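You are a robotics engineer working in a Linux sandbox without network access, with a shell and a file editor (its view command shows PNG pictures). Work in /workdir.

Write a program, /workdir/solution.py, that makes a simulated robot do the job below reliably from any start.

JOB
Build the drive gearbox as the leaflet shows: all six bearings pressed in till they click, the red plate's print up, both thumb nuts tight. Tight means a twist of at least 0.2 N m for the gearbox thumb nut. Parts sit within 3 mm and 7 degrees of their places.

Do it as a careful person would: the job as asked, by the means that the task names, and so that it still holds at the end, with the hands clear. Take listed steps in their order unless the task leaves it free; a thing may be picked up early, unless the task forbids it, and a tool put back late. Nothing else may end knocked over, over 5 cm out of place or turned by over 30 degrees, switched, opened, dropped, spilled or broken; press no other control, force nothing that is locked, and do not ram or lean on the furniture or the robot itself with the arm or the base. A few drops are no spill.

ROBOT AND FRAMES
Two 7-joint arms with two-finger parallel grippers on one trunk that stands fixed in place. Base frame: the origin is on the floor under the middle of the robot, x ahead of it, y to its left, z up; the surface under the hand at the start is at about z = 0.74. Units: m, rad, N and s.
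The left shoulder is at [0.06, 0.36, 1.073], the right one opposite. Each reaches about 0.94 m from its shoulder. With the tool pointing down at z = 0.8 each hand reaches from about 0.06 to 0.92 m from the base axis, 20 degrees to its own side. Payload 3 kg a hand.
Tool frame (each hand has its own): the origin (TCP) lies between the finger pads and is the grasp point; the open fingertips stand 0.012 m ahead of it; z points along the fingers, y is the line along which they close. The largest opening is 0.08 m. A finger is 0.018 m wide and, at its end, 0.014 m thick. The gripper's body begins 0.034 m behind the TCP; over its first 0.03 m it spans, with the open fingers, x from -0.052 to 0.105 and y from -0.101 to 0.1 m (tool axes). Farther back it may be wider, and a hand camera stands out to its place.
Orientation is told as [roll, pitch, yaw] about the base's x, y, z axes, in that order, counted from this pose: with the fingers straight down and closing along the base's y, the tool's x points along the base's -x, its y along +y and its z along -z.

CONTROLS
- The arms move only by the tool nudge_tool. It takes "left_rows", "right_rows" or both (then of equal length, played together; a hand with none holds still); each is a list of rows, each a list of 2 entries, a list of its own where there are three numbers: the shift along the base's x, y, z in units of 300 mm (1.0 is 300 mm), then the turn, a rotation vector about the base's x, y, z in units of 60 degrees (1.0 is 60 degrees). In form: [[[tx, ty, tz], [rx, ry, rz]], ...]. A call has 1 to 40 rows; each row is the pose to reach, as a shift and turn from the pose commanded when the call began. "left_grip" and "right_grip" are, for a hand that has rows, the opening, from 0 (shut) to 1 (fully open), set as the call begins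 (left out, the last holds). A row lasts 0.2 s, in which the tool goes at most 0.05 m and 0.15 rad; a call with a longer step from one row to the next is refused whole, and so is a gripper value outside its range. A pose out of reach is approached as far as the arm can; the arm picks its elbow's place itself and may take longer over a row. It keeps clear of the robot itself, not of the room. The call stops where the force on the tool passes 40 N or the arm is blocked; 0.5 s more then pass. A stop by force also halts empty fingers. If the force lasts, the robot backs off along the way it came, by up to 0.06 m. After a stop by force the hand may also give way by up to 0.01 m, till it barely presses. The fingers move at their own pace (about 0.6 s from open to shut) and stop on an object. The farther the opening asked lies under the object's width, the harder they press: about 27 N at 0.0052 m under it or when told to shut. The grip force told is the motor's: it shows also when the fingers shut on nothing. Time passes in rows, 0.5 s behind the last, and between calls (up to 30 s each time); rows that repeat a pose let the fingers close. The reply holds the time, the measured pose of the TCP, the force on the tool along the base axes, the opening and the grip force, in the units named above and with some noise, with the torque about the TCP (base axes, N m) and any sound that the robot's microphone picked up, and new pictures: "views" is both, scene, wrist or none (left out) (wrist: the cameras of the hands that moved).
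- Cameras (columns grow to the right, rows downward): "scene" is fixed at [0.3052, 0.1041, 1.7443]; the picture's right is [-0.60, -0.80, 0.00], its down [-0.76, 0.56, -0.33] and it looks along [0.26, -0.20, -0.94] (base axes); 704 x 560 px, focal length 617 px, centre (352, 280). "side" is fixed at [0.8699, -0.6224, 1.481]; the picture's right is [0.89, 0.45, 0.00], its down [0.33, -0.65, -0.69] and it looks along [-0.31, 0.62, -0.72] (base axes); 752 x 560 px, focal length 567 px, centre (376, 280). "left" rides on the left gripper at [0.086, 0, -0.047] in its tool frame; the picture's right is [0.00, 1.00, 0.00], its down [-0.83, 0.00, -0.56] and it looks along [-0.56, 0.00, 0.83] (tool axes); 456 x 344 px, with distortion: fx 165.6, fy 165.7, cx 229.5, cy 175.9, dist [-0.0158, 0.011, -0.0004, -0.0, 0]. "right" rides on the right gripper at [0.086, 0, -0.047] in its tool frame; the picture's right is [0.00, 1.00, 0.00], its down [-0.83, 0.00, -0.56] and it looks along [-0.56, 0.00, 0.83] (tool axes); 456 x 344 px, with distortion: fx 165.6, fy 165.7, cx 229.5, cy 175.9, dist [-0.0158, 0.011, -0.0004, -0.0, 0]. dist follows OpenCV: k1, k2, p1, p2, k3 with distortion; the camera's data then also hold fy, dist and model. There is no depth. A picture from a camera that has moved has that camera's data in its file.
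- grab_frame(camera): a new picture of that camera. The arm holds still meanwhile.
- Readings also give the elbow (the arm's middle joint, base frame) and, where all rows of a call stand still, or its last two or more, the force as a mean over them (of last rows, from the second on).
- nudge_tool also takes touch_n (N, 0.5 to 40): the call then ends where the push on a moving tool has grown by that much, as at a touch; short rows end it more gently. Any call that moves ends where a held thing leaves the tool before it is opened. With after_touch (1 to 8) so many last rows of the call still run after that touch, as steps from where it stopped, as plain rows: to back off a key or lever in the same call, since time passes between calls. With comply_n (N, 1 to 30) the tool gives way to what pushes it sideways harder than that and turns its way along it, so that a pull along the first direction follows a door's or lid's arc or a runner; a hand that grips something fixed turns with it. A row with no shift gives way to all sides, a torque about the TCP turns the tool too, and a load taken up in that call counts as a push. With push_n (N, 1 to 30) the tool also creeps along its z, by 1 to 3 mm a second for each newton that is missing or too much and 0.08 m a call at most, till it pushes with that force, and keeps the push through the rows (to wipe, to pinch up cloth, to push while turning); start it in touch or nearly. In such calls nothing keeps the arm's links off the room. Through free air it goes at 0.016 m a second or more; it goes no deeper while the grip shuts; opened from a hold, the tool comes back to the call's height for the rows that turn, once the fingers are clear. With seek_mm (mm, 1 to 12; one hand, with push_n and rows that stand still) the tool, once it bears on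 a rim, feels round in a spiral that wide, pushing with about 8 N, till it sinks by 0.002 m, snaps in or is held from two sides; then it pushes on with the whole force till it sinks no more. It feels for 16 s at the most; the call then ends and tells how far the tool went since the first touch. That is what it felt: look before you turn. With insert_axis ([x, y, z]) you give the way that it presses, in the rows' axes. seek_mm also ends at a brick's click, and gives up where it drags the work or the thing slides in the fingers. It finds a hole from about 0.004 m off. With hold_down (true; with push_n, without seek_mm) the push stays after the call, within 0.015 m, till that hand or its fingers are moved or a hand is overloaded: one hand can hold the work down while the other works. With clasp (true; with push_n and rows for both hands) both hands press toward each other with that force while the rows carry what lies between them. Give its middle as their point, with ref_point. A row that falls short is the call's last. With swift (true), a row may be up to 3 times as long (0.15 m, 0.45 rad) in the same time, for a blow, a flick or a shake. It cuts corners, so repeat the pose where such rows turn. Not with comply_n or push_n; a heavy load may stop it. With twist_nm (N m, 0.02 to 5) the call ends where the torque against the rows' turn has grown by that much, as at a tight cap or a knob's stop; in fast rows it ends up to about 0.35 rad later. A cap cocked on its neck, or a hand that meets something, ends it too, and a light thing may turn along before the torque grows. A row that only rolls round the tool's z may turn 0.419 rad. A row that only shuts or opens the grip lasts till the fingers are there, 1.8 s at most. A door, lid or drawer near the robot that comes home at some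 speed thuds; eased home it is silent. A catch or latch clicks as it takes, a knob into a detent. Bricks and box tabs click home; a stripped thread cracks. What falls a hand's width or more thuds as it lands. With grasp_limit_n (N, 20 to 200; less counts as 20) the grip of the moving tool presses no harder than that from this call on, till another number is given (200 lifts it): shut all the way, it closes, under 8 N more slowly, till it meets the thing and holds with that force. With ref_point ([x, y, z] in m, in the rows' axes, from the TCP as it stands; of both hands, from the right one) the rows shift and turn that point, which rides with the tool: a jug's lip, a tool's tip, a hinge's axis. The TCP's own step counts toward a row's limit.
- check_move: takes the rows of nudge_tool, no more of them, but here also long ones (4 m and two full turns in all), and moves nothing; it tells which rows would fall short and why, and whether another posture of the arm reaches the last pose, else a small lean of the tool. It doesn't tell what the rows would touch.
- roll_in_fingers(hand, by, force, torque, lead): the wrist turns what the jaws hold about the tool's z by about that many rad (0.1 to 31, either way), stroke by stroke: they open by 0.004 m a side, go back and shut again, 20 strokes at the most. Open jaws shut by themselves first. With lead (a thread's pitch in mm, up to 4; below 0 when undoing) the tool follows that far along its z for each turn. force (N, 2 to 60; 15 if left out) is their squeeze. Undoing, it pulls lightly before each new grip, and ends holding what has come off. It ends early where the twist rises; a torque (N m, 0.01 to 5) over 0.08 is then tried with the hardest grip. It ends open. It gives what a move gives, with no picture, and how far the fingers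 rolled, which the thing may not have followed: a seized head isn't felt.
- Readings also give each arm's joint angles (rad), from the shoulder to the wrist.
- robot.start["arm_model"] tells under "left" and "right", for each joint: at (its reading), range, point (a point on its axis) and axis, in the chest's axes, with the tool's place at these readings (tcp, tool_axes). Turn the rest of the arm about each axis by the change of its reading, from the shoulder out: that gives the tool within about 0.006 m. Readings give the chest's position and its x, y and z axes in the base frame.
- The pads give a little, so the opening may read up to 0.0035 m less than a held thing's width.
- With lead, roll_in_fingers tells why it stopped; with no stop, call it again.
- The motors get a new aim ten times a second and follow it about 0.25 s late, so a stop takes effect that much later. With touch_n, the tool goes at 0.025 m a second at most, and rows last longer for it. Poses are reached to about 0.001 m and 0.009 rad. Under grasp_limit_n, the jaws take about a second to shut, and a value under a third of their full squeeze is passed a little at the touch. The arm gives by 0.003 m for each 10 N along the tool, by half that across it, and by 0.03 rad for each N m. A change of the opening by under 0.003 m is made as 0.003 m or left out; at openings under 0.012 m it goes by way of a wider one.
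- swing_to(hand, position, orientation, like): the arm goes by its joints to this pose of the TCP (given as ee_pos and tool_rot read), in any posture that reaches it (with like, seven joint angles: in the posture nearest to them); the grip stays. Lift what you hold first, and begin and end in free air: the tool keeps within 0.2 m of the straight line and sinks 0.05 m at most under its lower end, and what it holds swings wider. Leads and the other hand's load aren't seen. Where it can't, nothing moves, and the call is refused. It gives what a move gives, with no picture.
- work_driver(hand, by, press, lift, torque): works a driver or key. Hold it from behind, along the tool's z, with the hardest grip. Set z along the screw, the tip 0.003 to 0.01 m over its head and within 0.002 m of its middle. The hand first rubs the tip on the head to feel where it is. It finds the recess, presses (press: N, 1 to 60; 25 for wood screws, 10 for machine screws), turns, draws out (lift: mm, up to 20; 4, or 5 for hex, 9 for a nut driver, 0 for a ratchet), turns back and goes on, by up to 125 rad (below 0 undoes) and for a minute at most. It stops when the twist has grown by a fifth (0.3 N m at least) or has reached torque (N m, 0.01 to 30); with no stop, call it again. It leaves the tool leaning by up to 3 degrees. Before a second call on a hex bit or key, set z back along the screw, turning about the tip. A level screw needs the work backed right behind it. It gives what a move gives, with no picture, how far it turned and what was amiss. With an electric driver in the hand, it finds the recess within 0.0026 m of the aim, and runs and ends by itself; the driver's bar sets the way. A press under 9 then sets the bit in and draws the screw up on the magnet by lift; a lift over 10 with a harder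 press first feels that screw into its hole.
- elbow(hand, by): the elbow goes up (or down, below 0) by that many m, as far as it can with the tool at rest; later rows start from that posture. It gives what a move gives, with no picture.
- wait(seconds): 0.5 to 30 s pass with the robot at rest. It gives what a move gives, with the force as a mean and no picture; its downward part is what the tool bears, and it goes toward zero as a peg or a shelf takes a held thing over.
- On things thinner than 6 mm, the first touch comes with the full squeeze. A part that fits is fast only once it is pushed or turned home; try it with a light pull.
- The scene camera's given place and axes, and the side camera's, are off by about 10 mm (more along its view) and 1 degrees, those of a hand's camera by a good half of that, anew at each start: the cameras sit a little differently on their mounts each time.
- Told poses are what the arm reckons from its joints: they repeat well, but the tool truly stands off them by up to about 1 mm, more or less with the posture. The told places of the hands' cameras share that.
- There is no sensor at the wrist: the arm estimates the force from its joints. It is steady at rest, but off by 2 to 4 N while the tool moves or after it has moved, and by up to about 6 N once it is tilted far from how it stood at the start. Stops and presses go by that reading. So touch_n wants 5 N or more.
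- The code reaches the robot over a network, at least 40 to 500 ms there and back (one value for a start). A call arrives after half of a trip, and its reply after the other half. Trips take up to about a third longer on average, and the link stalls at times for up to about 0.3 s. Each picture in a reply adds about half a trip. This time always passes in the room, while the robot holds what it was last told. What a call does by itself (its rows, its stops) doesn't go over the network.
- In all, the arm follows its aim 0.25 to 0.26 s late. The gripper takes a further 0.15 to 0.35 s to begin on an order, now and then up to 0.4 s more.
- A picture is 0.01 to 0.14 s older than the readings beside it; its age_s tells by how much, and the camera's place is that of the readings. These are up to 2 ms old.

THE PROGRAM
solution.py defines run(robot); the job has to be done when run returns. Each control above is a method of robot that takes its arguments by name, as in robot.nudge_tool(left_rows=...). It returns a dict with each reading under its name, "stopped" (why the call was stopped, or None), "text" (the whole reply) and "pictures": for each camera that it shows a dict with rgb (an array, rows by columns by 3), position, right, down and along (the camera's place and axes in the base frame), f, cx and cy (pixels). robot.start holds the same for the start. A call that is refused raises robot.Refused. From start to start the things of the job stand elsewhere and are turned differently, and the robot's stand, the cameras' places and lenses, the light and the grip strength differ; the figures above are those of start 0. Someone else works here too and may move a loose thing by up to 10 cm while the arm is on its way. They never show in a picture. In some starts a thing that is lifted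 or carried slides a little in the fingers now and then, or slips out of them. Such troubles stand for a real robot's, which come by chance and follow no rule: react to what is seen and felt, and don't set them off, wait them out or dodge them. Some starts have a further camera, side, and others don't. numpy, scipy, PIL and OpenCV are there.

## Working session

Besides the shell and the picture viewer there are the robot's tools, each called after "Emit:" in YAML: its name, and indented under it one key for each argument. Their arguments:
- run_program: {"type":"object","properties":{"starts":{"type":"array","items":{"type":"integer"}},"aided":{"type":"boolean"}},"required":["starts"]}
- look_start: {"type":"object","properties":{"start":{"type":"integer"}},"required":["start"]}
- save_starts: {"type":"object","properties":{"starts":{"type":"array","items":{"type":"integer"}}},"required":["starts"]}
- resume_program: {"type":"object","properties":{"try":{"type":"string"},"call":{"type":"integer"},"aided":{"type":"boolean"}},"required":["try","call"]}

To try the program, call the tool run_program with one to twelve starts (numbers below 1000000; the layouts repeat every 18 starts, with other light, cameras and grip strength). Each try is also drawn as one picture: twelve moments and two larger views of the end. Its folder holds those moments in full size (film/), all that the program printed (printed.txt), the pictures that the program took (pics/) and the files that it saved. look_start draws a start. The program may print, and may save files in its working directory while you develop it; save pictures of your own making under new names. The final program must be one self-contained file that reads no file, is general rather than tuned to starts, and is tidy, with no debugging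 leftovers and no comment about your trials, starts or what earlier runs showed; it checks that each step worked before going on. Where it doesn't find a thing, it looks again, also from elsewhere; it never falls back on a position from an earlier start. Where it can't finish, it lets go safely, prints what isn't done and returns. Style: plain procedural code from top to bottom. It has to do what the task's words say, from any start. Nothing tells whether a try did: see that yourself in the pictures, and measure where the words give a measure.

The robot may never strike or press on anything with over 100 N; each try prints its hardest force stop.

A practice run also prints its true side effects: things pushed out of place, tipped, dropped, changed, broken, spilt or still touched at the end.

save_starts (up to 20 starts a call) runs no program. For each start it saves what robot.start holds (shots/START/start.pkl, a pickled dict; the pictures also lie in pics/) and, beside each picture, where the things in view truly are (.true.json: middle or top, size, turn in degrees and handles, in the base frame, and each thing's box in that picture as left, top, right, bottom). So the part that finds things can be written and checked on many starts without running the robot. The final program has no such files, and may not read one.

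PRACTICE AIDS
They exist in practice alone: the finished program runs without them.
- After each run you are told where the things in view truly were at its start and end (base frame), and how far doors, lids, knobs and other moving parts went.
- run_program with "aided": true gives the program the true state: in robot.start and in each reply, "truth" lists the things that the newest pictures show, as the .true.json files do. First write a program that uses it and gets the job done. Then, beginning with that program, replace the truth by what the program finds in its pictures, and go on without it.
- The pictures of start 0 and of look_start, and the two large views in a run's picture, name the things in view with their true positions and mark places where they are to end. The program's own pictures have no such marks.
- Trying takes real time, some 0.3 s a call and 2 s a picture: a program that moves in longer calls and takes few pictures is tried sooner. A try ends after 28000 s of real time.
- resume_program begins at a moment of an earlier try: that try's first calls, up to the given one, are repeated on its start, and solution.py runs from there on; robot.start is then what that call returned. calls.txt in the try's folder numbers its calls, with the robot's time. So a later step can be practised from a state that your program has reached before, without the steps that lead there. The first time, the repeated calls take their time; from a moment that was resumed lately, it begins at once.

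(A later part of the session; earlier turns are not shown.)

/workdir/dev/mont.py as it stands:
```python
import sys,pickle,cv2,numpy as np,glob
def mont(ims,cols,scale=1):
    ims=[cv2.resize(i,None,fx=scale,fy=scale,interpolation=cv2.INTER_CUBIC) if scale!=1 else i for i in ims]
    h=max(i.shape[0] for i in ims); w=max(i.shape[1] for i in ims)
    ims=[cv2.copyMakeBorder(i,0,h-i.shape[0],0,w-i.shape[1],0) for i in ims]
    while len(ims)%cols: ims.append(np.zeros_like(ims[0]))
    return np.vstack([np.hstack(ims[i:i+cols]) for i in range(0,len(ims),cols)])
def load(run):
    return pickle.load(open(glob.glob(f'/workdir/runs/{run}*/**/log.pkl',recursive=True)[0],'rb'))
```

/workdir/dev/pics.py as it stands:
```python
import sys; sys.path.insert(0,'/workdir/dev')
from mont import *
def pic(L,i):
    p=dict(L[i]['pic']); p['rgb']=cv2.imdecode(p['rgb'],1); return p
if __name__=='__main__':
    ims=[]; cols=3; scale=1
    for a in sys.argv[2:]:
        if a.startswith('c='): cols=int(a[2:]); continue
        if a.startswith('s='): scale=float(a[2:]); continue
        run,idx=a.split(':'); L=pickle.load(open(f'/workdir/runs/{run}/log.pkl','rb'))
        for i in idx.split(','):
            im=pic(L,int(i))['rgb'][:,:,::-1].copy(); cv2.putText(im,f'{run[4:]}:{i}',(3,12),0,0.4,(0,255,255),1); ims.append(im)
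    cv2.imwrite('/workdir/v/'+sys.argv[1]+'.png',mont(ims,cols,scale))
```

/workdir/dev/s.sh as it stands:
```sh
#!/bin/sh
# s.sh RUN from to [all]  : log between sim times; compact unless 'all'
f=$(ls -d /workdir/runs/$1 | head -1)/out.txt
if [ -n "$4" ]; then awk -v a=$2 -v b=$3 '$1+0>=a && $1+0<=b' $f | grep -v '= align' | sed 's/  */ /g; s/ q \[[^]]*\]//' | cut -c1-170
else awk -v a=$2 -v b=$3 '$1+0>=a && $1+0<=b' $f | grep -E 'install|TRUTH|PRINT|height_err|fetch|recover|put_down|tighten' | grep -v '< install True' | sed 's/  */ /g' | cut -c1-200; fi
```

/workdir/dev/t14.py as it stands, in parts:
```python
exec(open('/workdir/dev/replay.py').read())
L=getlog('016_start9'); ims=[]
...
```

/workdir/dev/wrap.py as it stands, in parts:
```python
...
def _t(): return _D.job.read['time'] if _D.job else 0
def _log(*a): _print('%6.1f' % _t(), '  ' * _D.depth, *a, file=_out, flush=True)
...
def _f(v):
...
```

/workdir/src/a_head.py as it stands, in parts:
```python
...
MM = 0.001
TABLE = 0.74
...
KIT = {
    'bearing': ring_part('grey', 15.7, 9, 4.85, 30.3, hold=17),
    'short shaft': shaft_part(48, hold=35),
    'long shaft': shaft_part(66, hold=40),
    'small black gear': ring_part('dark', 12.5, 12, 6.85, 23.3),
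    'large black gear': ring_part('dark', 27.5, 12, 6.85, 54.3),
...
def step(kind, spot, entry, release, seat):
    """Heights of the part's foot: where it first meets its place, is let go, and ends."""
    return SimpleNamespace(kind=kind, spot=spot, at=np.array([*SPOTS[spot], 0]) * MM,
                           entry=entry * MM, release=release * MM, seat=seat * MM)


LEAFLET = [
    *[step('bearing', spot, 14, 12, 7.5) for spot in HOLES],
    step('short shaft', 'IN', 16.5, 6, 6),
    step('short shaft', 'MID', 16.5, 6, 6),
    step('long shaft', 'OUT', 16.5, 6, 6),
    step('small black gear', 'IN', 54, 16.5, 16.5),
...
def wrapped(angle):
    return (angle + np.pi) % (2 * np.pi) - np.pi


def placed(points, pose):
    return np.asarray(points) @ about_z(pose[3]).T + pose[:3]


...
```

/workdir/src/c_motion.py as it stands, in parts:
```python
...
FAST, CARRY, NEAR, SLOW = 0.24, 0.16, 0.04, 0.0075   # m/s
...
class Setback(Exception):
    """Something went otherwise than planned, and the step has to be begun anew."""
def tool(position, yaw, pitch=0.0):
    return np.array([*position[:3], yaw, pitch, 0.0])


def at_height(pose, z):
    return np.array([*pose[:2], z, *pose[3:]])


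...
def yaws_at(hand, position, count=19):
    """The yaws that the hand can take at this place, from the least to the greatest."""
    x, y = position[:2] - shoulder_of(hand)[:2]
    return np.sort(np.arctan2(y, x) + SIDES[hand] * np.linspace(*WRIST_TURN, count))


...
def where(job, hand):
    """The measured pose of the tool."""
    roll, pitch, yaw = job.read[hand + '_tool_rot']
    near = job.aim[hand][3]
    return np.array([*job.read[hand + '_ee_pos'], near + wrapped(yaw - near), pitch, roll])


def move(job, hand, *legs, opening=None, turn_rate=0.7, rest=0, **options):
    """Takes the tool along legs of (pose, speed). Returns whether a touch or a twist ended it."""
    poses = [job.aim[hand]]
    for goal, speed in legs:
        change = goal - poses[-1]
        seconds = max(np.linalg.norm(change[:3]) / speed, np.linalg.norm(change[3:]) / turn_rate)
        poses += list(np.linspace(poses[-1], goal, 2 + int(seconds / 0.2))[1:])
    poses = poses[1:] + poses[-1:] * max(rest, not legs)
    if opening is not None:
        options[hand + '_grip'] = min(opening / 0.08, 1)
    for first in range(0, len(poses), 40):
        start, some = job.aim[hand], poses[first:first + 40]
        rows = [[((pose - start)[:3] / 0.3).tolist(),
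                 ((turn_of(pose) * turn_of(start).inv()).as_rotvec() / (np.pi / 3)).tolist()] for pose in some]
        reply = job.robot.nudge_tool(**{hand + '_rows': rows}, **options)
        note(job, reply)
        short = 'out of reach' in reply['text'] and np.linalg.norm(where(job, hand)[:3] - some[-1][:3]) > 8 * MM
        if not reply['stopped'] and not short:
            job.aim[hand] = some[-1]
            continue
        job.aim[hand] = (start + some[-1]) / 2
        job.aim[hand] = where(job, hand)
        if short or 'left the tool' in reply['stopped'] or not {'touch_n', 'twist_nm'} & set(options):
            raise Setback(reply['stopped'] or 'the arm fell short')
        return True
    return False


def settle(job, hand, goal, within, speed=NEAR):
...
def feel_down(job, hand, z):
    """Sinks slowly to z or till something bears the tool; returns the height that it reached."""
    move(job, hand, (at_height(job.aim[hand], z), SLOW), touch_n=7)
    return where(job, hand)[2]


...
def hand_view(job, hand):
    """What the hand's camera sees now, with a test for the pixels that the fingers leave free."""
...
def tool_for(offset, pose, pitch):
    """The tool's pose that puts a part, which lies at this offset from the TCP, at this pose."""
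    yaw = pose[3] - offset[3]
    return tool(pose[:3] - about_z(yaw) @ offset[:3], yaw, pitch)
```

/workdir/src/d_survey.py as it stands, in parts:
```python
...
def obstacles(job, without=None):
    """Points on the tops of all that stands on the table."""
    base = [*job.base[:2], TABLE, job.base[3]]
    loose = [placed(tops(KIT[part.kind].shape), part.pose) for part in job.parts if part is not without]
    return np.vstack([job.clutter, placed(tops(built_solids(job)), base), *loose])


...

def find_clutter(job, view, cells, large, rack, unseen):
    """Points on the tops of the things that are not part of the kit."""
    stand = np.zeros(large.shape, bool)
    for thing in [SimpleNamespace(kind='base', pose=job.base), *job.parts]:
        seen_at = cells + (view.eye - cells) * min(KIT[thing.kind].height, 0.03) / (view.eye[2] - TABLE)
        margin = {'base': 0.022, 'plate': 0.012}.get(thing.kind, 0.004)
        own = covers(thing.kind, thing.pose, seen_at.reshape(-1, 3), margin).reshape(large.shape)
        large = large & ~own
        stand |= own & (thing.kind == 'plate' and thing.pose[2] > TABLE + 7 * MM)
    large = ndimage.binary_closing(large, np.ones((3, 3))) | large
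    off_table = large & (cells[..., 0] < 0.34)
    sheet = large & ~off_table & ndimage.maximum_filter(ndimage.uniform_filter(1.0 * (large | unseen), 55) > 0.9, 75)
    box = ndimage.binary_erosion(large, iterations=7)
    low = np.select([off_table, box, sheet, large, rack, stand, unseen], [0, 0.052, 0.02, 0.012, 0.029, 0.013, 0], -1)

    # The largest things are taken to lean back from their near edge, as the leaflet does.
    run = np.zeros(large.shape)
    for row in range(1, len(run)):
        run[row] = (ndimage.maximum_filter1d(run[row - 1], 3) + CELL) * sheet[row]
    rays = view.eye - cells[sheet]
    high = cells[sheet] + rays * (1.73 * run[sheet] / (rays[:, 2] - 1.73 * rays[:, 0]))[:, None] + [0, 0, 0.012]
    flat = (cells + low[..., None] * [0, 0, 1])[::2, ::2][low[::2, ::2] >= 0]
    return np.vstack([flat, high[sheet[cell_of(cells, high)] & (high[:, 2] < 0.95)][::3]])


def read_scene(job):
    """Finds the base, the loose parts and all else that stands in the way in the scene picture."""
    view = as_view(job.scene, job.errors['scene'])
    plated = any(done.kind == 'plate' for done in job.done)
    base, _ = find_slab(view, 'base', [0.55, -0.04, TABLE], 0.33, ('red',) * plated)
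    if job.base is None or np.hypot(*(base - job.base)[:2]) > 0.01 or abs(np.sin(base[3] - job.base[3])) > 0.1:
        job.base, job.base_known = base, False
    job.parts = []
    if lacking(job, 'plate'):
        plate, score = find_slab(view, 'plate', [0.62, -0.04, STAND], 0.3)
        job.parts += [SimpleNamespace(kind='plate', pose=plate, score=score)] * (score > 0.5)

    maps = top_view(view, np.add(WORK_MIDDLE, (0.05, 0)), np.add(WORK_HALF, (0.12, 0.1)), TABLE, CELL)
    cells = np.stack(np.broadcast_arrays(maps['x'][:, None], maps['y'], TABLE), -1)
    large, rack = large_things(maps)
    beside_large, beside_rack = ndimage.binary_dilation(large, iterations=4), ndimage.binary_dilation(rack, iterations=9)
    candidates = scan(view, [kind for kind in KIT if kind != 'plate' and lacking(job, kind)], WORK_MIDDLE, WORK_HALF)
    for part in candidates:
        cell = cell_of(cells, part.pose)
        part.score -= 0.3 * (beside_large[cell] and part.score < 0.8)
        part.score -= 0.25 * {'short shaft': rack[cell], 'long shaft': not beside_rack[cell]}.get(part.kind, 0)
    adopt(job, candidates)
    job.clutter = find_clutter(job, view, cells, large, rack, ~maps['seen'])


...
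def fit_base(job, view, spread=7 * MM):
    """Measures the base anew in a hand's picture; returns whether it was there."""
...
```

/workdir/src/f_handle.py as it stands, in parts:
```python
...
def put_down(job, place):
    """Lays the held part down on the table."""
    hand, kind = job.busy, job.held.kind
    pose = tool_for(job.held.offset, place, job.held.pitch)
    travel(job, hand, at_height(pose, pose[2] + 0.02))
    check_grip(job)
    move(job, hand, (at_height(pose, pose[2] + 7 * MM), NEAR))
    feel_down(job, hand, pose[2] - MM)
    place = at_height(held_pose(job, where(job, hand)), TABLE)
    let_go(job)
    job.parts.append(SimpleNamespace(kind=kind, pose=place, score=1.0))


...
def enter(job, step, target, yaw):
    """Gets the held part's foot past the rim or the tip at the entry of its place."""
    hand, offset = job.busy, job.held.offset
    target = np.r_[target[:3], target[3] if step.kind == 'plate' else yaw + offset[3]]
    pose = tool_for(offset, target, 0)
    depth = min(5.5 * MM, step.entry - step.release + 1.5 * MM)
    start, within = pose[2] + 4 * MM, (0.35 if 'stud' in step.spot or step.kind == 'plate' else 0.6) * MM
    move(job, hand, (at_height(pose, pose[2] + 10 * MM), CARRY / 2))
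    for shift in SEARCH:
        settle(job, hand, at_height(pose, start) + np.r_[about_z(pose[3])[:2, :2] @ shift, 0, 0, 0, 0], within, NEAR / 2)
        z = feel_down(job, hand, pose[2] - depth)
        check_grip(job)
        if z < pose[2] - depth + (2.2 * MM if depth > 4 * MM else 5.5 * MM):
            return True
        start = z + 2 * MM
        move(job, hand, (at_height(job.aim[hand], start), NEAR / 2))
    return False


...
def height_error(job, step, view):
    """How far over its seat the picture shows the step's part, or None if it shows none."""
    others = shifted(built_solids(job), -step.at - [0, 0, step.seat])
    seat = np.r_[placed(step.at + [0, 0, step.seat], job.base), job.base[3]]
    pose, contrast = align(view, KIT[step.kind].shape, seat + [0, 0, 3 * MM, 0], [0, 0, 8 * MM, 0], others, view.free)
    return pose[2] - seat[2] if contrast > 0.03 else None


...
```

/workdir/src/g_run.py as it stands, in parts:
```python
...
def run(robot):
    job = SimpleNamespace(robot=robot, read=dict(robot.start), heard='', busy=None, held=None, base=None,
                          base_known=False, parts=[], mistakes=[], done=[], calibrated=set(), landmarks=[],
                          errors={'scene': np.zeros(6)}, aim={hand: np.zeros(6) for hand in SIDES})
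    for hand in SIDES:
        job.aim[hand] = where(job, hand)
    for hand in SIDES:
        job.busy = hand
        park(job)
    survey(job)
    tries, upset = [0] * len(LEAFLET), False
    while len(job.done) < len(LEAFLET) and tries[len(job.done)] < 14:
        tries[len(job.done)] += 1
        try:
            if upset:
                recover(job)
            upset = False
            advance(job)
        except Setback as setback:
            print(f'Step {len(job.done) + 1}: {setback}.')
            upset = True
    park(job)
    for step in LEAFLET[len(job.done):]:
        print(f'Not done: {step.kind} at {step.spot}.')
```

View /workdir/v/a.png

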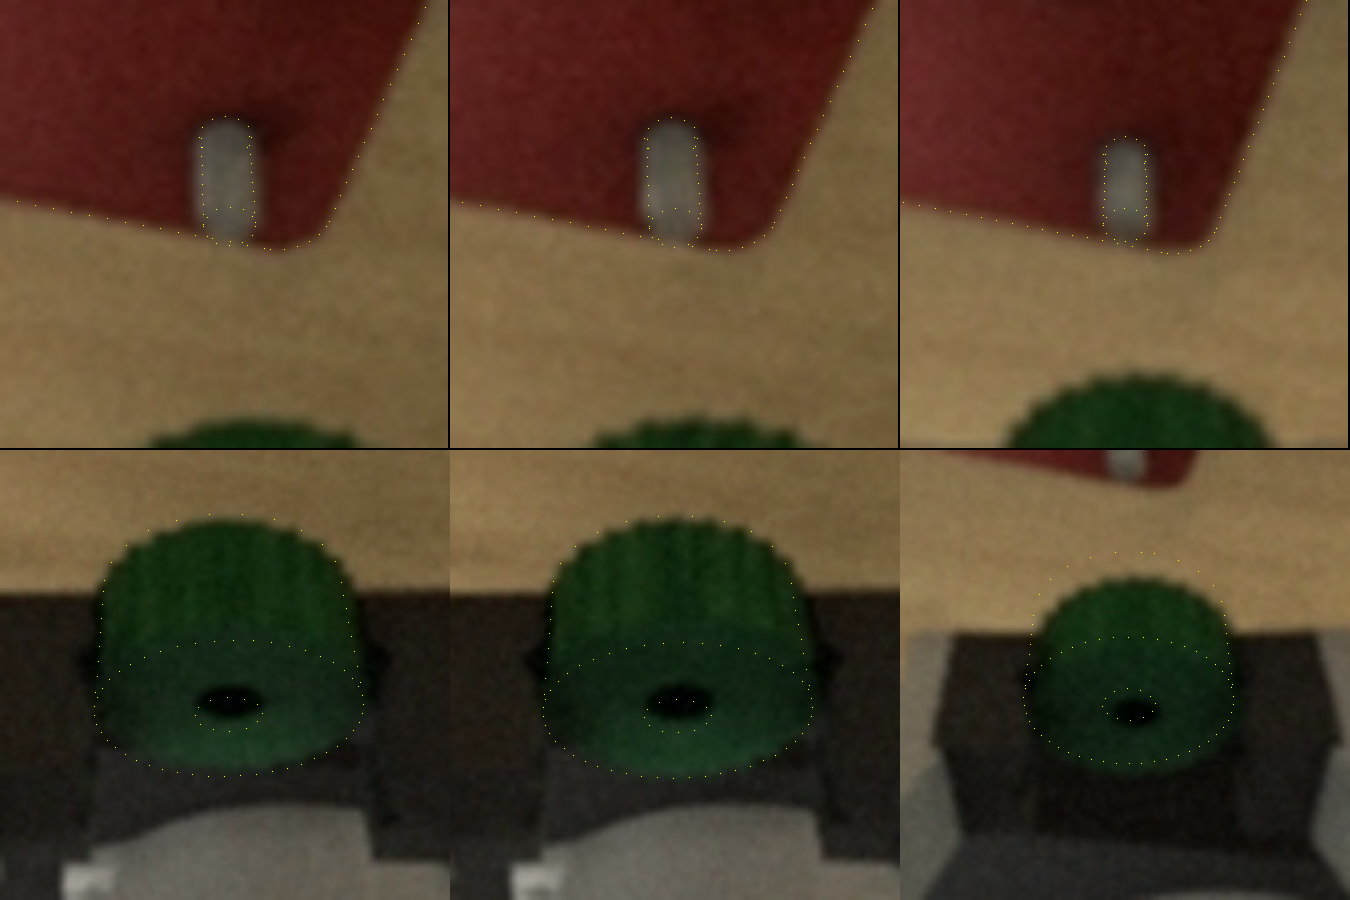

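```bash
cd /workdir && grep -h "stopped in row 9" runs/016_start9/out.txt | sed 's/.*\[.stopped/stopped/'; dev/s.sh 016_start9 355 394 all | cut -c1-230 | grep -v ' \. . 1 '; python dev/pics.py a 016_start9:32,34,40
```

```text
stopped in row 9 (left hand): the torque grew by the amount asked; the commanded pose is now the measured one']
 355.7 < enter False
 355.7 PRINT Step 5: the nut does not go on at IN stud.
 355.7 > recover
 355.7 . r 4 [ 405.7 -250.8 836.5] [ -2. 2. -2936.] F [-1.7 -0.3 0.3] T0.00 w24.6 
 357.1 > put_down [ 380. -80. 740. 2836.8]
 357.1 . r 11 [380.4 -79.9 776.1] [ 4. -2. -2965.] F [-2.2 -0.5 -0.6] T-0.10 w24.6 
 363.0 . r 2 [380. -79.8 769.2] [ 4. 0. -2967.] F [-3.7 -4.5 19. ] T-0.09 w24.6 
 364.0 . r 6 {'touch_n': 7} [380.3 -79.7 766.7] [ 4. -2. -2967.] F [-0.2 -0.9 2.1] T-0.06 w24.6 ['stopped in row 5 (']
 365.5 > let_go
 365.5 . r 4 [380.3 -79.7 766.7] [ 4. -2. -2967.] F [-0.5 0. -0.1] T-0.05 w33.7 
 367.3 . r 2 [380.9 -80.2 780. ] [ 4. -2. -2967.] F [-1.4 0.2 0.1] T-0.23 w33.7 
 368.4 > survey
 368.4 . r 8 [380.7 -80.5 979.9] [ 0. 0. -2965.] F [-1.1 0.8 -0.3] T-0.18 w33.7 
 370.6 . r 0 [ 300.5 -529.8 1000.1] [ 0. -2. 0.] F [-0.9 -0.5 0.1] T-0.25 w33.7 
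 374.4 # picture 31 scene call 287
 374.4 > read_scene
 374.4 = find_slab base (0.55 -0.04 0.74) 0.33 (red) -> ([ 489.3 -242.8 740. 3087.3] 0.7969)
 374.4 base [ 483.3 -242.1 740.2 -60.1] | nut 667 23 0.98; nut 384 -78 0.36
 374.4 > look_at nut/right[383.7 -77.9 757.5 -83.1 0. 0. ] c1.0
 374.4 . r 12 [382.5 -78. 829.7] [ -3. 4. -82.] F [-1.4 -0.3 0. ] T-0.19 w33.7 
 380.6 # picture 32 right call 290
 380.6 = find_part nut [383.7 -77.9 740. 0. ] 0.012 -> ([393. -78.9 740. 0. ] 0.4165)
 380.6 PRINT Step 5: no nut where it was seen.
 380.6 > recover
 380.6 > survey
 380.6 . r 5 [382.6 -78.4 979.5] [ 0. 2. -82.] F [-0.4 1.4 0.3] T-0.15 w33.7 
 382.4 . r 0 [ 300. -530.2 1000.2] [3. 0. 0.] F [-0.1 -0.4 -0.9] T-0.28 w33.7 
 384.7 # picture 33 scene call 293
 384.7 > read_scene
 384.7 = find_slab base (0.55 -0.04 0.74) 0.33 (red) -> ([ 489.3 -242.8 740. 3084.5] 0.7966)
 384.7 base [ 483.3 -242.1 740.2 -60.1] | nut 667 23 0.97
 384.7 > install nut@IN stud
 384.7 = choose nut@IN stud -> (nut/left[667.1 23.2 757.5 26.8 0. 0. ] c1.0 -2.94)
 384.7 > look_at nut/left[667.1 23.2 757.5 26.8 0. 0. ] c1.0
 384.7 . l 15 [666.5 22.5 829.5] [ 4. 2. 25.] F [ 0.3 0.3 -0.5] T-0.17 w34.3 
 391.6 # picture 34 left call 296
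 391.6 = find_part nut [667.1 23.2 740. 0. ] 0.012 -> ([666.6 23.6 740. 0. ] 0.9999)
 391.6 < look_at True
 391.6 > take nut/left[667.1 23.2 757.5 26.8 0. 0. ] c1.0
 391.6 . l 5 [666.7 22.9 772.6] [ 4. 0. 25.] F [ 0.2 -0.3 0.4] T-0.03 w34.3 
 393.6 . l 5 [666.3 22.6 760.3] [ 4. 0. 25.] F [1.1 0.7 0.1] T0.10 w34.3 
```

View /workdir/v/a.png

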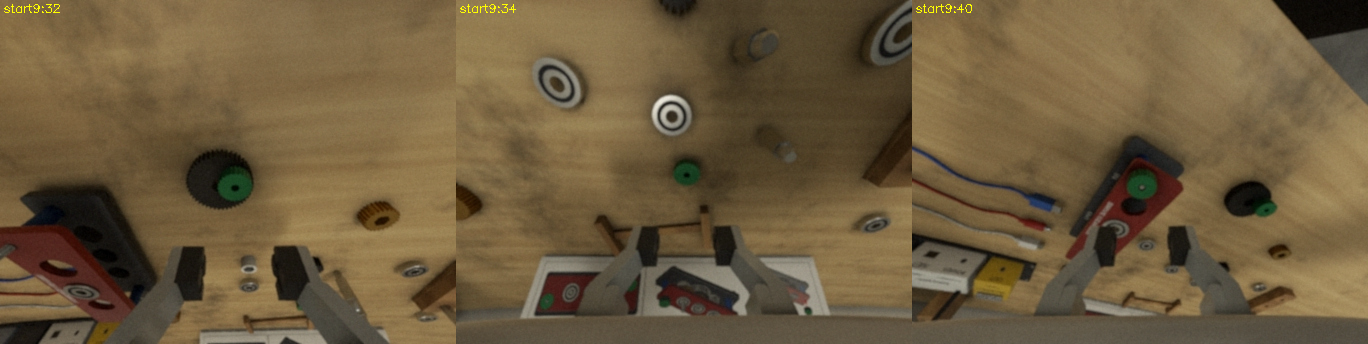

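```bash
cd /workdir && cat > dev/ed.py <<'E'
def sub(p,a,b):
    p='/workdir/'+p; s=open(p).read(); assert s.count(a)==1,(p,a,s.count(a)); open(p,'w').write(s.replace(a,b))
def repl(p,a,b,new):
    """replace from the start of text a up to (not including) text b; b=None: to the end"""
    p='/workdir/'+p; s=open(p).read(); assert s.count(a)==1,(p,a,s.count(a)); i=s.index(a); j=s.index(b,i+1) if b else len(s); open(p,'w').write(s[:i]+new+s[j:])
E
python - <<'E'
import sys; sys.path.insert(0,'dev')
from ed import *
sub('src/c_motion.py',"""        job.aim[hand] = (start + some[-1]) / 2
        job.aim[hand] = where(job, hand)
        if short or 'left the tool' in reply['stopped'] or not {'touch_n', 'twist_nm'} & set(options):
            raise Setback(reply['stopped'] or 'the arm fell short')
        return True
""","""        job.aim[hand] = (start + some[-1]) / 2
        job.aim[hand] = where(job, hand)
        if short or 'asked' not in reply['stopped']:
            raise Setback(reply['stopped'] or 'the arm fell short')
        if 'touch_n' in options:
            job.aim[hand] = at_height(start, job.aim[hand][2])
        return True
""")
sub('src/f_handle.py',"""    target = np.r_[target[:3], target[3] if step.kind == 'plate' else yaw + offset[3]]
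""","""    twist = wrapped(target[3] - yaw - offset[3]) if step.kind == 'plate' else 0
    target = np.r_[target[:3], yaw + offset[3] + twist]
""")
sub('src/f_handle.py',"""    move(job, hand, (at_height(pose, pose[2] + 7 * MM), NEAR))
    feel_down(job, hand, pose[2] - MM)
""","""    if feel_down(job, hand, pose[2] - MM) > pose[2] + 5 * MM and job.held.offset[2] > -0.05:
        job.blocked.append(placed(job.held.points, at_height(place, TABLE + 0.012)))
        raise Setback(f'something lies where the {kind} was to be laid')
""")
sub('src/f_handle.py'," and job.held.offset[2] > -0.05:",":")
sub('src/g_run.py',"mistakes=[],","mistakes=[], blocked=[],")
sub('src/d_survey.py',"[job.clutter, placed(","[job.clutter, *job.blocked, placed(")
sub('dev/replay.py',"mistakes=[],","mistakes=[],blocked=[],")
sub('src/d_survey.py',"""def find_clutter(job, view, cells, large, rack, unseen):
    \"\"\"Points on the tops of the things that are not part of the kit.\"\"\"
    stand = np.zeros(large.shape, bool)
""","""def find_clutter(job, view, cells, large, rack, maps):
    \"\"\"Points on the tops of the things that are not known parts of the kit.\"\"\"
    stand, unseen = np.zeros(large.shape, bool), ~maps['seen']
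    small, _ = ndimage.label(ndimage.binary_opening((maps['thing'] > 0.5) & ~large, np.ones((3, 3))))
""")
sub('src/d_survey.py',"""        large = large & ~own
""","""        large = large & ~own
        small[np.isin(small, small[own])] = 0
""")
sub('src/d_survey.py',"""    low = np.select([off_table, box, sheet, large, rack, stand, unseen], [0, 0.052, 0.02, 0.012, 0.029, 0.013, 0], -1)
""","""    low = np.select([off_table, box, sheet, large, rack, stand, small > 0, unseen],
                    [0, 0.052, 0.02, 0.012, 0.029, 0.013, 0.014, 0], -1)
""")
sub('src/d_survey.py',"find_clutter(job, view, cells, large, rack, ~maps['seen'])","find_clutter(job, view, cells, large, rack, maps)")
E
cat > dev/x1.py <<'E'

LEAFLET[:] = [LEAFLET[i] for i in (12, 13, 14, 18, 19)]
_CAP = 900
_enter = enter
def enter(job, step, target, yaw):
    if step.kind != 'nut': return _enter(job, step, target, yaw)
    hand, offset = job.busy, job.held.offset
    pose = tool_for(offset, np.r_[target[:3], yaw + offset[3]], 0)
    move(job, hand, (at_height(pose, pose[2] + 10 * MM), CARRY / 2))
    ok = False
    for k, shift in enumerate([(1.2, 0), (-0.6, 1.0), (-0.6, -1.0), (0, 0), (0, 0), (0, 0)]):
        if k > 3 and ok: break
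        if k:
            move(job, hand, (at_height(job.aim[hand], pose[2] + 4 * MM), NEAR / 2))
        move(job, hand, (at_height(pose, pose[2] + 4 * MM) + np.r_[shift, 0, 0, 0, 0] * MM, NEAR / 2))
        z = feel_down(job, hand, pose[2] - 5.5 * MM); z0 = z; p0 = where(job, hand); t0 = _t()
        if z > pose[2] - 3.3 * MM:
            if step.spot == 'IN stud':
                a = np.arange(0, 6.5 * np.pi, 0.6)
                c = at_height(job.aim[hand], z - 2.5 * MM)
                move(job, hand, (c, SLOW), *[(c + np.r_[np.cos(t), np.sin(t), 0, 0, 0, 0] * (0.4 + t * 0.085) * MM, 0.01) for t in a], (c, 0.01))
                z = feel_down(job, hand, pose[2] - 5.5 * MM)
            else:
                move(job, hand, push_n=6, seek_mm=3, rest=2); job.aim[hand] = where(job, hand); z = job.aim[hand][2]
        ok = z < pose[2] - 3.3 * MM
        _log('TRY', step.spot, shift, 'first %.1f then %.1f' % ((z0 - pose[2]) * 1e3, (z - pose[2]) * 1e3), 'ok', ok, (where(job, hand) - pose)[:2] * 1e3, '%.1fs' % (_t() - t0), [(t['centre'], t['yaw']) for t in _D.truth if 'base' in t['name']])
    return ok
def tighten(job, step):
    hand = job.busy
    least, greatest = yaws_at(hand, job.aim[hand], 2)
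    xy = job.aim[hand][:2].copy(); z = where(job, hand)[2]; width = KIT['nut'].width
    job.held = None
    PUSH = 8 * MM
    def at(z, yaw): return tool([*xy, z], yaw)
    total = 0
    for stroke in range(18):
        yaw = job.aim[hand][3]; seated = False
        move(job, hand, (at(z - PUSH, yaw), 0.02))
        while job.aim[hand][3] > least + 0.1 and not seated:
            y = where(job, hand)[3]; slow = total > 5.5 * 2 * np.pi
            stop = move(job, hand, (at(z - PUSH, least), NEAR), turn_rate=0.7 if slow else 2.0, twist_nm=0.3)
            total += y - where(job, hand)[3]; _log('TOTAL', total / 2 / np.pi, stop)
            if stop:
                move(job, hand, (at(z - PUSH, job.aim[hand][3]), 0.02), rest=2)
                for k in range(6):
                    if abs(job.read[hand + '_wrist_torque'][2]) > 0.7: break
                    move(job, hand, (job.aim[hand] - [0, 0, 0, 0.06, 0, 0], NEAR), turn_rate=0.2, rest=2)
                    if k == 2 and abs(job.read[hand + '_wrist_torque'][2]) < 0.2: break
                seated = abs(job.read[hand + '_wrist_torque'][2]) > 0.3
        here = where(job, hand)
        move(job, hand, (at(here[2], here[3]), 0.02), rest=1)
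        move(job, hand, opening=width + 8 * MM)
        z = 0.8078
        move(job, hand, (at(z, job.aim[hand][3]), NEAR), (at(z, greatest), NEAR), turn_rate=2.0)
        if seated or stroke > 8:
            view = hand_view(job, hand); fit_base(job, view); _log('BASE', _f(job.base), [(t['centre'], t['yaw']) for t in _D.truth if 'base' in t['name']])
        if seated or total > 10 * 2 * np.pi: break
        move(job, hand, opening=0)
    move(job, hand, (at(0.85, job.aim[hand][3]), NEAR))
    view = hand_view(job, hand); fit_base(job, view); height_error(job, step, view)
    return True
E
./build.sh dev dev/x1.py; cat dev/t7.py | head -30
```

```text
1333 solution.py
import sys,time,glob; sys.path.insert(0,'/workdir/dev')
from t2 import *
from truth import truth
for f in ('c_motion','d_survey'): exec(open(f'src/{f}.py').read())
N['gearbox bearing']='bearing'; N['front plate']='plate'
def scene(pic,T,name,ims):
    job=SimpleNamespace(scene=pic,errors={'scene':np.zeros(6)},done=[],base=None,held=None,mistakes=[]); t=time.time()
    read_scene(job); out=[]
    for p in job.parts:
        tt=[t['centre'][:2] for t in T if N.get(t['name'],t['name'])==p.kind]
        ok=any(np.linalg.norm(p.pose[:2]-x)<0.028 for x in tt) or p.kind in('nut','bearing')
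        if not ok or p.score<0.7: out.append('%s %.2f%s'%(p.kind,p.score,'' if ok else ' WRONG'))
    b=[t for t in T if t['name']=='gearbox base'][0]; p=[t for t in T if t['name']=='front plate'][0]
    print(name,len(job.parts),'base',(job.base[:2]-b['centre'][:2])*1000,round(np.degrees(wrapped(job.base[3]-np.radians(b['yaw'])))),'plate',round(np.degrees(wrapped(job.parts[0].pose[3]-np.radians(p['yaw'])))),out,round(time.time()-t,1))
    H=np.full((230,310),-1.0); q=obstacles(job); i,j=((1.08-q[:,0])/0.004).astype(int).clip(0,229),((0.64-q[:,1])/0.004).astype(int).clip(0,309)
    np.maximum.at(H,(i,j),q[:,2]-TABLE); H=cv2.dilate(H,np.ones((2,2)))
    im=cv2.applyColorMap((H*2500).clip(0,255).astype(np.uint8),cv2.COLORMAP_JET)*(H>=0)[...,None].astype(np.uint8)
    ims.append(im); return job
if __name__=='__main__':
    ims=[]
    for s in (9,19,22,30):
        l=load('013_start%d'%s)[0]; scene(l['pic'],l['truth'],s,ims)
    cv2.imwrite('v/t7.png',mont(ims,2,2.5))
```

Emit:
run_program:
  starts: [0,9,13]
  aided: true

```text
start 0: the program ran to its end; ended at 127 s after 56 calls; force stops 0; side effects: none; picture: runs/017_start0/film.png
truly, at the start (base frame, m): gearbox base middle [0.534, -0.107, 0.771], turned 175.0 degrees; front plate middle [0.76, -0.086, 0.757], turned -90.0 degrees; short gear shaft middle [0.616, -0.03, 0.764], turned 147.0 degrees; short gear shaft middle [0.555, 0.093, 0.764], turned -4.0 degrees; long gear shaft middle [0.671, 0.146, 0.78], turned -103.0 degrees; small black gear middle [0.627, -0.364, 0.746], turned -166.0 degrees; large black gear middle [0.491, -0.346, 0.746], turned -131.0 degrees; small bronze gear middle [0.611, 0.062, 0.746], turned 18.0 degrees; large bronze gear middle [0.456, -0.231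, 0.746], turned 8.0 degrees; white spacer middle [0.715, -0.355, 0.747], turned 74.0 degrees; white spacer middle [0.567, -0.322, 0.747], turned -93.0 degrees; blue standoff middle [0.574, 0.003, 0.755], turned -43.0 degrees; blue standoff middle [0.572, -0.237, 0.755], turned -131.0 degrees; gearbox bearing middle [0.764, 0.218, 0.745], turned 150.0 degrees; gearbox bearing middle [0.692, 0.031, 0.745], turned -173.0 degrees; gearbox bearing middle [0.651, -0.288, 0.745], turned 123.0 degrees
truly, at the end (base frame, m): gearbox base middle [0.534, -0.107, 0.771], turned 175.0 degrees; front plate middle [0.76, -0.086, 0.757], turned -90.0 degrees; short gear shaft middle [0.616, -0.03, 0.764], turned 147.0 degrees; short gear shaft middle [0.555, 0.093, 0.764], turned -4.0 degrees; long gear shaft middle [0.671, 0.146, 0.78], turned -103.0 degrees; small black gear middle [0.627, -0.364, 0.746], turned -166.0 degrees; large black gear middle [0.491, -0.346, 0.746], turned -131.0 degrees; small bronze gear middle [0.611, 0.062, 0.746], turned 18.0 degrees; large bronze gear middle [0.456, -0.231, 0.746], turned 8.0 degrees; white spacer middle [0.715, -0.355, 0.747], turned 74.0 degrees; white spacer middle [0.567, -0.322, 0.747], turned -93.0 degrees; blue standoff middle [0.574, 0.003, 0.755], turned -43.0 degrees; blue standoff middle [0.572, -0.237, 0.755], turned -131.0 degrees; gearbox bearing middle [0.764, 0.218, 0.745], turned 150.0 degrees; gearbox bearing middle [0.692, 0.031, 0.745], turned -173.0 degrees; gearbox bearing middle [0.651, -0.288, 0.745], turned 123.0 degrees
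42 Step 1: the arm fell short.
44 Step 1: the arm fell short.
45 Step 1: the arm fell short.
62 Step 1: the arm fell short.
64 Step 1: the arm fell short.
66 Step 1: the arm fell short.
84 Step 1: the arm fell short.
86 Step 1: the arm fell short.
88 Step 1: the arm fell short.
104 Step 1: the arm fell short.
106 Step 1: the arm fell short.
107 Step 1: the arm fell short.
108 Step 1: the arm fell short.
125 Step 1: the arm fell short.
Traceback (most recent call last):
  File "solution.py", line 1331, in run
    try: _run(_Robot(robot))
         ~~~~^^^^^^^^^^^^^^^
  File "solution.py", line 1197, in run
    park(job)
    ~~~~^^^^^
  File "solution.py", line 514, in park
    move(job, hand, (at_height(here, max(here[2], 0.85)), CARRY / 2), (at_height(here, 0.98), FAST))
    ~~~~^^^^^^^^^^^^^^^^^^^^^^^^^^^^^^^^^^^^^^^^^^^^^^^^^^^^^^^^^^^^^^^^^^^^^^^^^^^^^^^^^^^^^^^^^^^^
  File "solution.py", line 479, in move
    raise Setback(reply['stopped'] or 'the arm fell short')
<run_path>.Setback: the arm fell short

start 9: the program ran to its end; ended at 902 s after 498 calls; force stops 0; side effects: gb nut is still touched; picture: runs/017_start9/film.png
truly, at the start (base frame, m): gearbox base middle [0.483, -0.242, 0.771], turned -3.0 degrees; front plate middle [0.764, -0.013, 0.757], turned -81.0 degrees; short gear shaft middle [0.57, 0.059, 0.764], turned -121.0 degrees; short gear shaft middle [0.628, 0.091, 0.764], turned -13.0 degrees; long gear shaft middle [0.65, 0.232, 0.78], turned -86.0 degrees; small black gear middle [0.54, 0.015, 0.746], turned -3.0 degrees; large black gear middle [0.389, -0.092, 0.746], turned -85.0 degrees; small bronze gear middle [0.446, 0.064, 0.746], turned -143.0 degrees; large bronze gear middle [0.709, -0.238, 0.746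], turned 168.0 degrees; white spacer middle [0.528, -0.07, 0.747], turned -42.0 degrees; white spacer middle [0.614, -0.249, 0.747], turned 8.0 degrees; blue standoff middle [0.745, 0.145, 0.755], turned -92.0 degrees; blue standoff middle [0.597, -0.176, 0.755], turned -98.0 degrees; gearbox bearing middle [0.561, 0.156, 0.745], turned -103.0 degrees; gearbox bearing middle [0.614, 0.011, 0.745], turned -82.0 degrees; gearbox bearing middle [0.593, -0.071, 0.745], turned -164.0 degrees
truly, at the end (base frame, m): gearbox base middle [0.483, -0.244, 0.771], turned -4.0 degrees; front plate middle [0.485, -0.244, 0.786], turned -4.0 degrees; short gear shaft middle [0.54, 0.08, 0.746], turned 70.0 degrees; short gear shaft middle [0.598, 0.094, 0.746], turned -101.0 degrees; long gear shaft middle [0.65, 0.232, 0.78], turned -86.0 degrees; small black gear middle [0.54, 0.015, 0.746], turned -3.0 degrees; large black gear middle [0.389, -0.092, 0.746], turned -85.0 degrees; small bronze gear middle [0.446, 0.064, 0.746], turned -143.0 degrees; large bronze gear middle [0.709, -0.238, 0.746], turned 168.0 degrees; white spacer middle [0.528, -0.07, 0.747], turned -42.0 degrees; white spacer middle [0.614, -0.249, 0.747], turned 8.0 degrees; blue standoff middle [0.564, -0.236, 0.769], turned -80.0 degrees; blue standoff middle [0.404, -0.252, 0.769], turned -110.0 degrees; gearbox bearing middle [0.561, 0.156, 0.745], turned -103.0 degrees; gearbox bearing middle [0.614, 0.011, 0.745], turned -82.0 degrees; gearbox bearing middle [0.593, -0.071, 0.745], turned -164.0 degrees
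583 Step 5: stopped in row 2 (left hand): it sank and bears again, or is held from two sides; the commanded pose is now the measured one.
633 Step 5: stopped in row 2 (right hand): it sank and bears again, or is held from two sides; the commanded pose is now the measured one.
675 Step 5: stopped in row 2 (right hand): it sank and bears again, or is held from two sides; the commanded pose is now the measured one.
715 Step 5: stopped in row 2 (right hand): it sank and bears again, or is held from two sides; the commanded pose is now the measured one.
756 Step 5: stopped in row 2 (right hand): it sank and bears again, or is held from two sides; the commanded pose is now the measured one.
804 Step 5: stopped in row 2 (right hand): it sank and bears again, or is held from two sides; the commanded pose is now the measured one.
852 Step 5: stopped in row 2 (right hand): it sank and bears again, or is held from two sides; the commanded pose is now the measured one.
892 Step 5: stopped in row 2 (right hand): it sank and bears again, or is held from two sides; the commanded pose is now the measured one.
        ~~^^^^^^^^^
  File "solution.py", line 997, in put_down
    let_go(job)
    ~~~~~~^^^^^
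  File "solution.py", line 1288, in w
    try: r = fn(*a, **k)
             ~~^^^^^^^^^
  File "solution.py", line 982, in let_go
    move(job, hand, (at_height(job.aim[hand], here[2]), NEAR), opening=kit.width + 9 * MM, rest=3)
    ~~~~^^^^^^^^^^^^^^^^^^^^^^^^^^^^^^^^^^^^^^^^^^^^^^^^^^^^^^^^^^^^^^^^^^^^^^^^^^^^^^^^^^^^^^^^^^
  File "solution.py", line 470, in move
    reply = job.robot.nudge_tool(**{hand + '_rows': rows}, **options)
  File "solution.py", line 1312, in call
    if _t() > _CAP: raise RuntimeError('time cap')
                    ^^^^^^^^^^^^^^^^^^^^^^^^^^^^^^
RuntimeError: time cap

start 13: the program ran to its end; ended at 522 s after 258 calls; force stops 0; side effects: none; picture: runs/017_start13/film.png
truly, at the start (base frame, m): gearbox base middle [0.503, 0.042, 0.771], turned 37.0 degrees; front plate middle [0.776, 0.073, 0.757], turned -83.0 degrees; short gear shaft middle [0.697, 0.261, 0.764], turned 76.0 degrees; short gear shaft middle [0.642, 0.355, 0.764], turned 110.0 degrees; long gear shaft middle [0.665, 0.197, 0.78], turned -83.0 degrees; small black gear middle [0.701, -0.269, 0.746], turned -179.0 degrees; large black gear middle [0.526, -0.189, 0.746], turned -62.0 degrees; small bronze gear middle [0.736, -0.223, 0.746], turned -2.0 degrees; large bronze gear middle [0.653, -0.205, 0.746], turned 177.0 degrees; white spacer middle [0.524, -0.266, 0.747], turned -19.0 degrees; white spacer middle [0.636, -0.05, 0.747], turned 177.0 degrees; blue standoff middle [0.456, 0.24, 0.755], turned 33.0 degrees; blue standoff middle [0.599, -0.105, 0.755], turned 155.0 degrees; gearbox bearing middle [0.554, 0.352, 0.745], turned -59.0 degrees; gearbox bearing middle [0.686, 0.006, 0.745], turned -25.0 degrees; gearbox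 bearing middle [0.8, 0.312, 0.745], turned -5.0 degrees
truly, at the end (base frame, m): gearbox base middle [0.503, 0.042, 0.771], turned 37.0 degrees; front plate middle [0.552, 0.002, 0.751], turned 42.0 degrees; short gear shaft middle [0.697, 0.261, 0.764], turned 76.0 degrees; short gear shaft middle [0.642, 0.355, 0.764], turned 110.0 degrees; long gear shaft middle [0.659, 0.221, 0.78], turned -77.0 degrees; small black gear middle [0.701, -0.269, 0.746], turned -179.0 degrees; large black gear middle [0.526, -0.189, 0.746], turned -62.0 degrees; small bronze gear middle [0.736, -0.223, 0.746], turned -2.0 degrees; large bronze gear middle [0.653, -0.205, 0.746], turned 177.0 degrees; white spacer middle [0.524, -0.266, 0.747], turned -19.0 degrees; white spacer middle [0.636, -0.05, 0.747], turned 177.0 degrees; blue standoff middle [0.558, 0.101, 0.769], turned -123.0 degrees; blue standoff middle [0.449, -0.016, 0.769], turned 62.0 degrees; gearbox bearing middle [0.554, 0.352, 0.745], turned -59.0 degrees; gearbox bearing middle [0.686, 0.006, 0.745], turned -25.0 degrees; gearbox bearing middle [0.8, 0.312, 0.745], turned -5.0 degrees
333 Step 4: the base is not where it was.
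360 Step 4: no base where the scene camera saw it.
374 Step 4: no base where the scene camera saw it.
386 Step 4: no base where the scene camera saw it.
399 Step 4: no base where the scene camera saw it.
412 Step 4: no base where the scene camera saw it.
425 Step 4: no base where the scene camera saw it.
438 Step 4: no base where the scene camera saw it.
451 Step 4: no base where the scene camera saw it.
464 Step 4: no base where the scene camera saw it.
477 Step 4: no base where the scene camera saw it.
489 Step 4: no base where the scene camera saw it.
502 Step 4: no base where the scene camera saw it.
515 Step 4: no base where the scene camera saw it.
521 Not done: nut at IN stud.
521 Not done: nut at OUT stud.
```

```bash
cd /workdir; dev/s.sh 017_start0 28 46 all | cut -c1-330; grep -h "out of reach" runs/017_start0/out.txt | head -1 | cut -c100-500; echo; dev/s.sh 017_start13 170 334 all | grep -v ' \. . 1 ' | grep -A70 'install plate' | cut -c1-140 | tail -62
```

```text
 28.6 # picture 7 left call 17
 28.6 = find_part nut [711.7 83.8 740. ] 0.012 -> ([711.2 84.1 740. 0. ] 0.9893)
 28.6 errors {'scene': array([0., 0., 0., 0., 0., 0.]), 'left': array([-4.8, -1.6, 9.4, 6. , -4.7, 5.8])}
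 28.6 > calibrate right
 28.6 . l 5 [711.9 83.9 981. ] [ 0. 5. -2986.] F [ 0.4 0.4 -1.1] T-0.20 w59.9 
 31.9 . l 0 [ 299.5 530.1 1000.2] [ 0. -4. -2.] F [ 0.8 -0.2 0.1] T-0.14 w59.9 
 35.4 . r 17 [705.8 94.1 919.6] [ 4. 0. 16.] F [ 0.3 -1.7 0.3] T0.14 w59.9 
 39.9 # picture 8 right call 21
 39.9 = find_part nut [705.5 93.7 740. ] 0.03 -> ([705.6 86.7 740. 0. ] 0.9988)
 39.9 . r 4 [736.1 81.6 846.9] [ 0. -4. -147.] F [0.2 1. 0.1] T0.04 w59.9 ['right hand out of reach, approached as far as the arm can: row 3 (row 3: the arm is stretched;
 41.9 PRINT Step 1: the arm fell short.
 41.9 > recover
 41.9 > survey
 41.9 . r 4 [734.5 80. 937. ] [ 4. -7. -145.] F [-0.3 1.3 -0.7] T-0.03 w59.9 ['right hand out of ']
 43.6 PRINT Step 1: the arm fell short.
 43.6 > recover
 43.6 > survey
 43.6 . r 2 [732.3 79.3 958.9] [ 4. -9. -145.] F [ 0. 0.1 -0.9] T-0.15 w59.9 ['right hand out of ']
 45.0 PRINT Step 1: the arm fell short.
 45.0 > recover
 45.0 > survey
 45.0 . r 2 [731.2 77.9 979. ] [ 11. -10. -145.] F [ 1.7 0.5 -0.3] T-0.02 w59.9 
  0.8] ['right hand out of reach, approached as far as the arm can: row 3 (row 3: the arm is stretched; short by 0.02 m and 0.035 rad)']

 252.5 offset [ -0.3 -20.2 -14.1 -1572.2] 0.0167
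 252.5 > put_down [ 420. 220. 740. -941.7]
 252.5 . l 19 [409. 236.1 774.5] [ 3. 0. 623.] F [ 0.5 -0.1 -2.9] T0.02 w16.7 
 257.3 . l 15 {'touch_n': 7} [408.4 235.6 753.1] [ 3. 0. 623.] F [-0.2 2.2 -0.8] T-0.03 w16.7 
 261.2 > let_go
 261.2 . l 4 [408.3 235.7 753. ] [ 4. 0. 632.] F [-0.1 2.3 0.6] T0.02 w25.7 
 263.4 . l 2 [408.5 236. 763.3] [ 4. 0. 632.] F [0.2 1.9 0.3] T0.01 w25.7 
 264.7 < install False
 264.7 > install plate@MID
 264.7 = choose plate@MID -> (plate/left[ 408.2 235.5 753.9 -2520. 0. 0. ] c0.5 -0.9279)
 264.7 > look_at plate/left[ 408.2 235.5 753.9 -2520. 0. 0. ] c0.5
 264.7 . l 26 [408.8 235.1 830. ] [ 2. 4. -2524.] F [ 0.2 1.3 -0.6] T0.11 w25.7 
 272.0 # picture 23 left call 149
 272.0 = find_slab plate [ 420. 219. 740. -949.2] 0.02 -> ([ 421.5 218.5 740. -940.9] 0.9516)
 272.0 < look_at True
 272.0 > take plate/left[ 408.2 235.5 753.9 -2520. 0. 0. ] c0.5
 272.0 . l 5 [409.6 234.1 766.1] [ 2. 4. -2513.] F [0.5 1. 2.4] T-0.02 w25.7 
 275.3 . l 4 [409.8 234.3 756.7] [ 2. 4. -2513.] F [1.5 0.3 2.2] T0.03 w25.7 
 277.1 . l 3 [409.8 234.7 753.8] [ 2. 6. -2513.] F [1.2 0.7 2.3] T0.04 w25.7 
 278.6 . l 2 [409.7 234.7 753.9] [ 2. 6. -2513.] F [0.7 1.2 2.9] T0.06 w16.7 
 280.1 offset [ 0.1 20.2 -14.1 1573.1] 0.0167
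 280.1 . l 21 [485.3 30.6 849.2] [ 0. 3. -932.] F [-1. 1.3 0.2] T0.02 w16.7 
 285.3 > aim_at plate@MID
 286.4 # picture 24 left call 156
 286.4 < aim_at [502.2 40.1 803.3 646. ]
 286.4 > enter plate@MID [502.2 40.1 803.3 646. ] -0.9279
 286.4 . l 2 [484.2 24.6 831.4] [ 0. 3. -932.] F [0. 1.1 1.3] T-0.06 w16.7 
 288.8 . l 3 [484.6 25.1 825.2] [ 0. 2. -932.] F [-0.1 0.2 1.6] T-0.07 w16.7 
 293.6 . l 7 {'touch_n': 7} [483.8 24.2 816.9] [ 2. 2. -923.] F [-1.2 0.2 2.6] T0.11 w16.7 
 295.9 < enter True
 295.9 > slide_home plate@MID
 295.9 . l 2 {'touch_n': 7} [484. 24.5 816.9] [ 0. 2. -923.] F [-2.4 -0.3 6.1] T0.12 w16.7 
 297.2 . l 4 [484.1 24.6 816.9] [ 2. -2. -969.] F [-2.5 1.2 7.3] T0.24 w16.7 
 301.2 . l 4 [484.4 24.5 816.7] [ 2. 2. -967.] F [-0.4 1.1 7.9] T0.15 w16.7 
 305.2 . l 4 [484. 24.9 816.6] [ 5. 4. -967.] F [0.2 0.2 7.3] T0.36 w16.7 
 309.2 < slide_home True
 309.2 > let_go
 309.2 . l 4 [484.1 24.6 816.4] [ 2. 2. -928.] F [ 0.7 -0.9 0.8] T0.16 w25.7 
 310.9 . l 2 [484.1 24.9 827.1] [ 2. 0. -928.] F [ 1.2 -1.8 -0.3] T0.05 w25.7 
 312.2 . l 4 [485. 30.7 849.6] [ 0. 2. -928.] F [-1. -1.7 2. ] T-0.08 w25.7 
 313.9 # picture 25 left call 176
 313.9 = height_error plate@MID -> None
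 313.9 < install True
 313.9 TRUTH []
 313.9 > install nut@IN stud
 313.9 = choose nut@IN stud -> (nut/left[ 762.8 233. 757.5 -978.7 0. 0. ] c0.0 -2.234)
 313.9 > look_at nut/left[ 762.8 233. 757.5 -978.7 0. 0. ] c0.0
 313.9 . l 9 [763. 232.7 830.2] [ -2. 0. -981.] F [ 0.3 0.9 -0.8] T-0.03 w34.8 
 319.1 # picture 26 left call 179
 319.1 = find_part nut [762.8 233. 740. 0. ] 0.012 -> ([763.9 232. 740. 0. ] 0.9994)
 319.1 < look_at True
 319.1 > take nut/left[ 762.8 233. 757.5 -978.7 0. 0. ] c0.0
 319.1 . l 5 [764.1 231.7 773.3] [ -2. 0. -981.] F [-0.3 1.4 2.1] T0.14 w34.8 
 321.7 . l 5 [763.7 231.4 760.7] [ -2. 0. -981.] F [-0.5 1.4 1.9] T-0.07 w34.8 
 323.6 . l 3 [764. 231.5 757.3] [ -2. 0. -981.] F [0. 0.8 1.9] T-0.11 w34.8 
 325.1 . l 2 [764. 231.5 757.3] [ -2. 0. -981.] F [0.1 0.7 1.8] T-0.10 w24.6 
 326.7 offset [ -0.4 0. -17.3 981. ] 0.0246
 326.7 . l 20 [449.8 -17.3 852.7] [ 0. 2. -2236.] F [-0.3 1.8 0.5] T0.07 w24.3 
 331.7 > aim_at nut@IN stud
 332.8 # picture 27 left call 186
 332.8 PRINT Step 4: the base is not where it was.
 332.8 > recover
```

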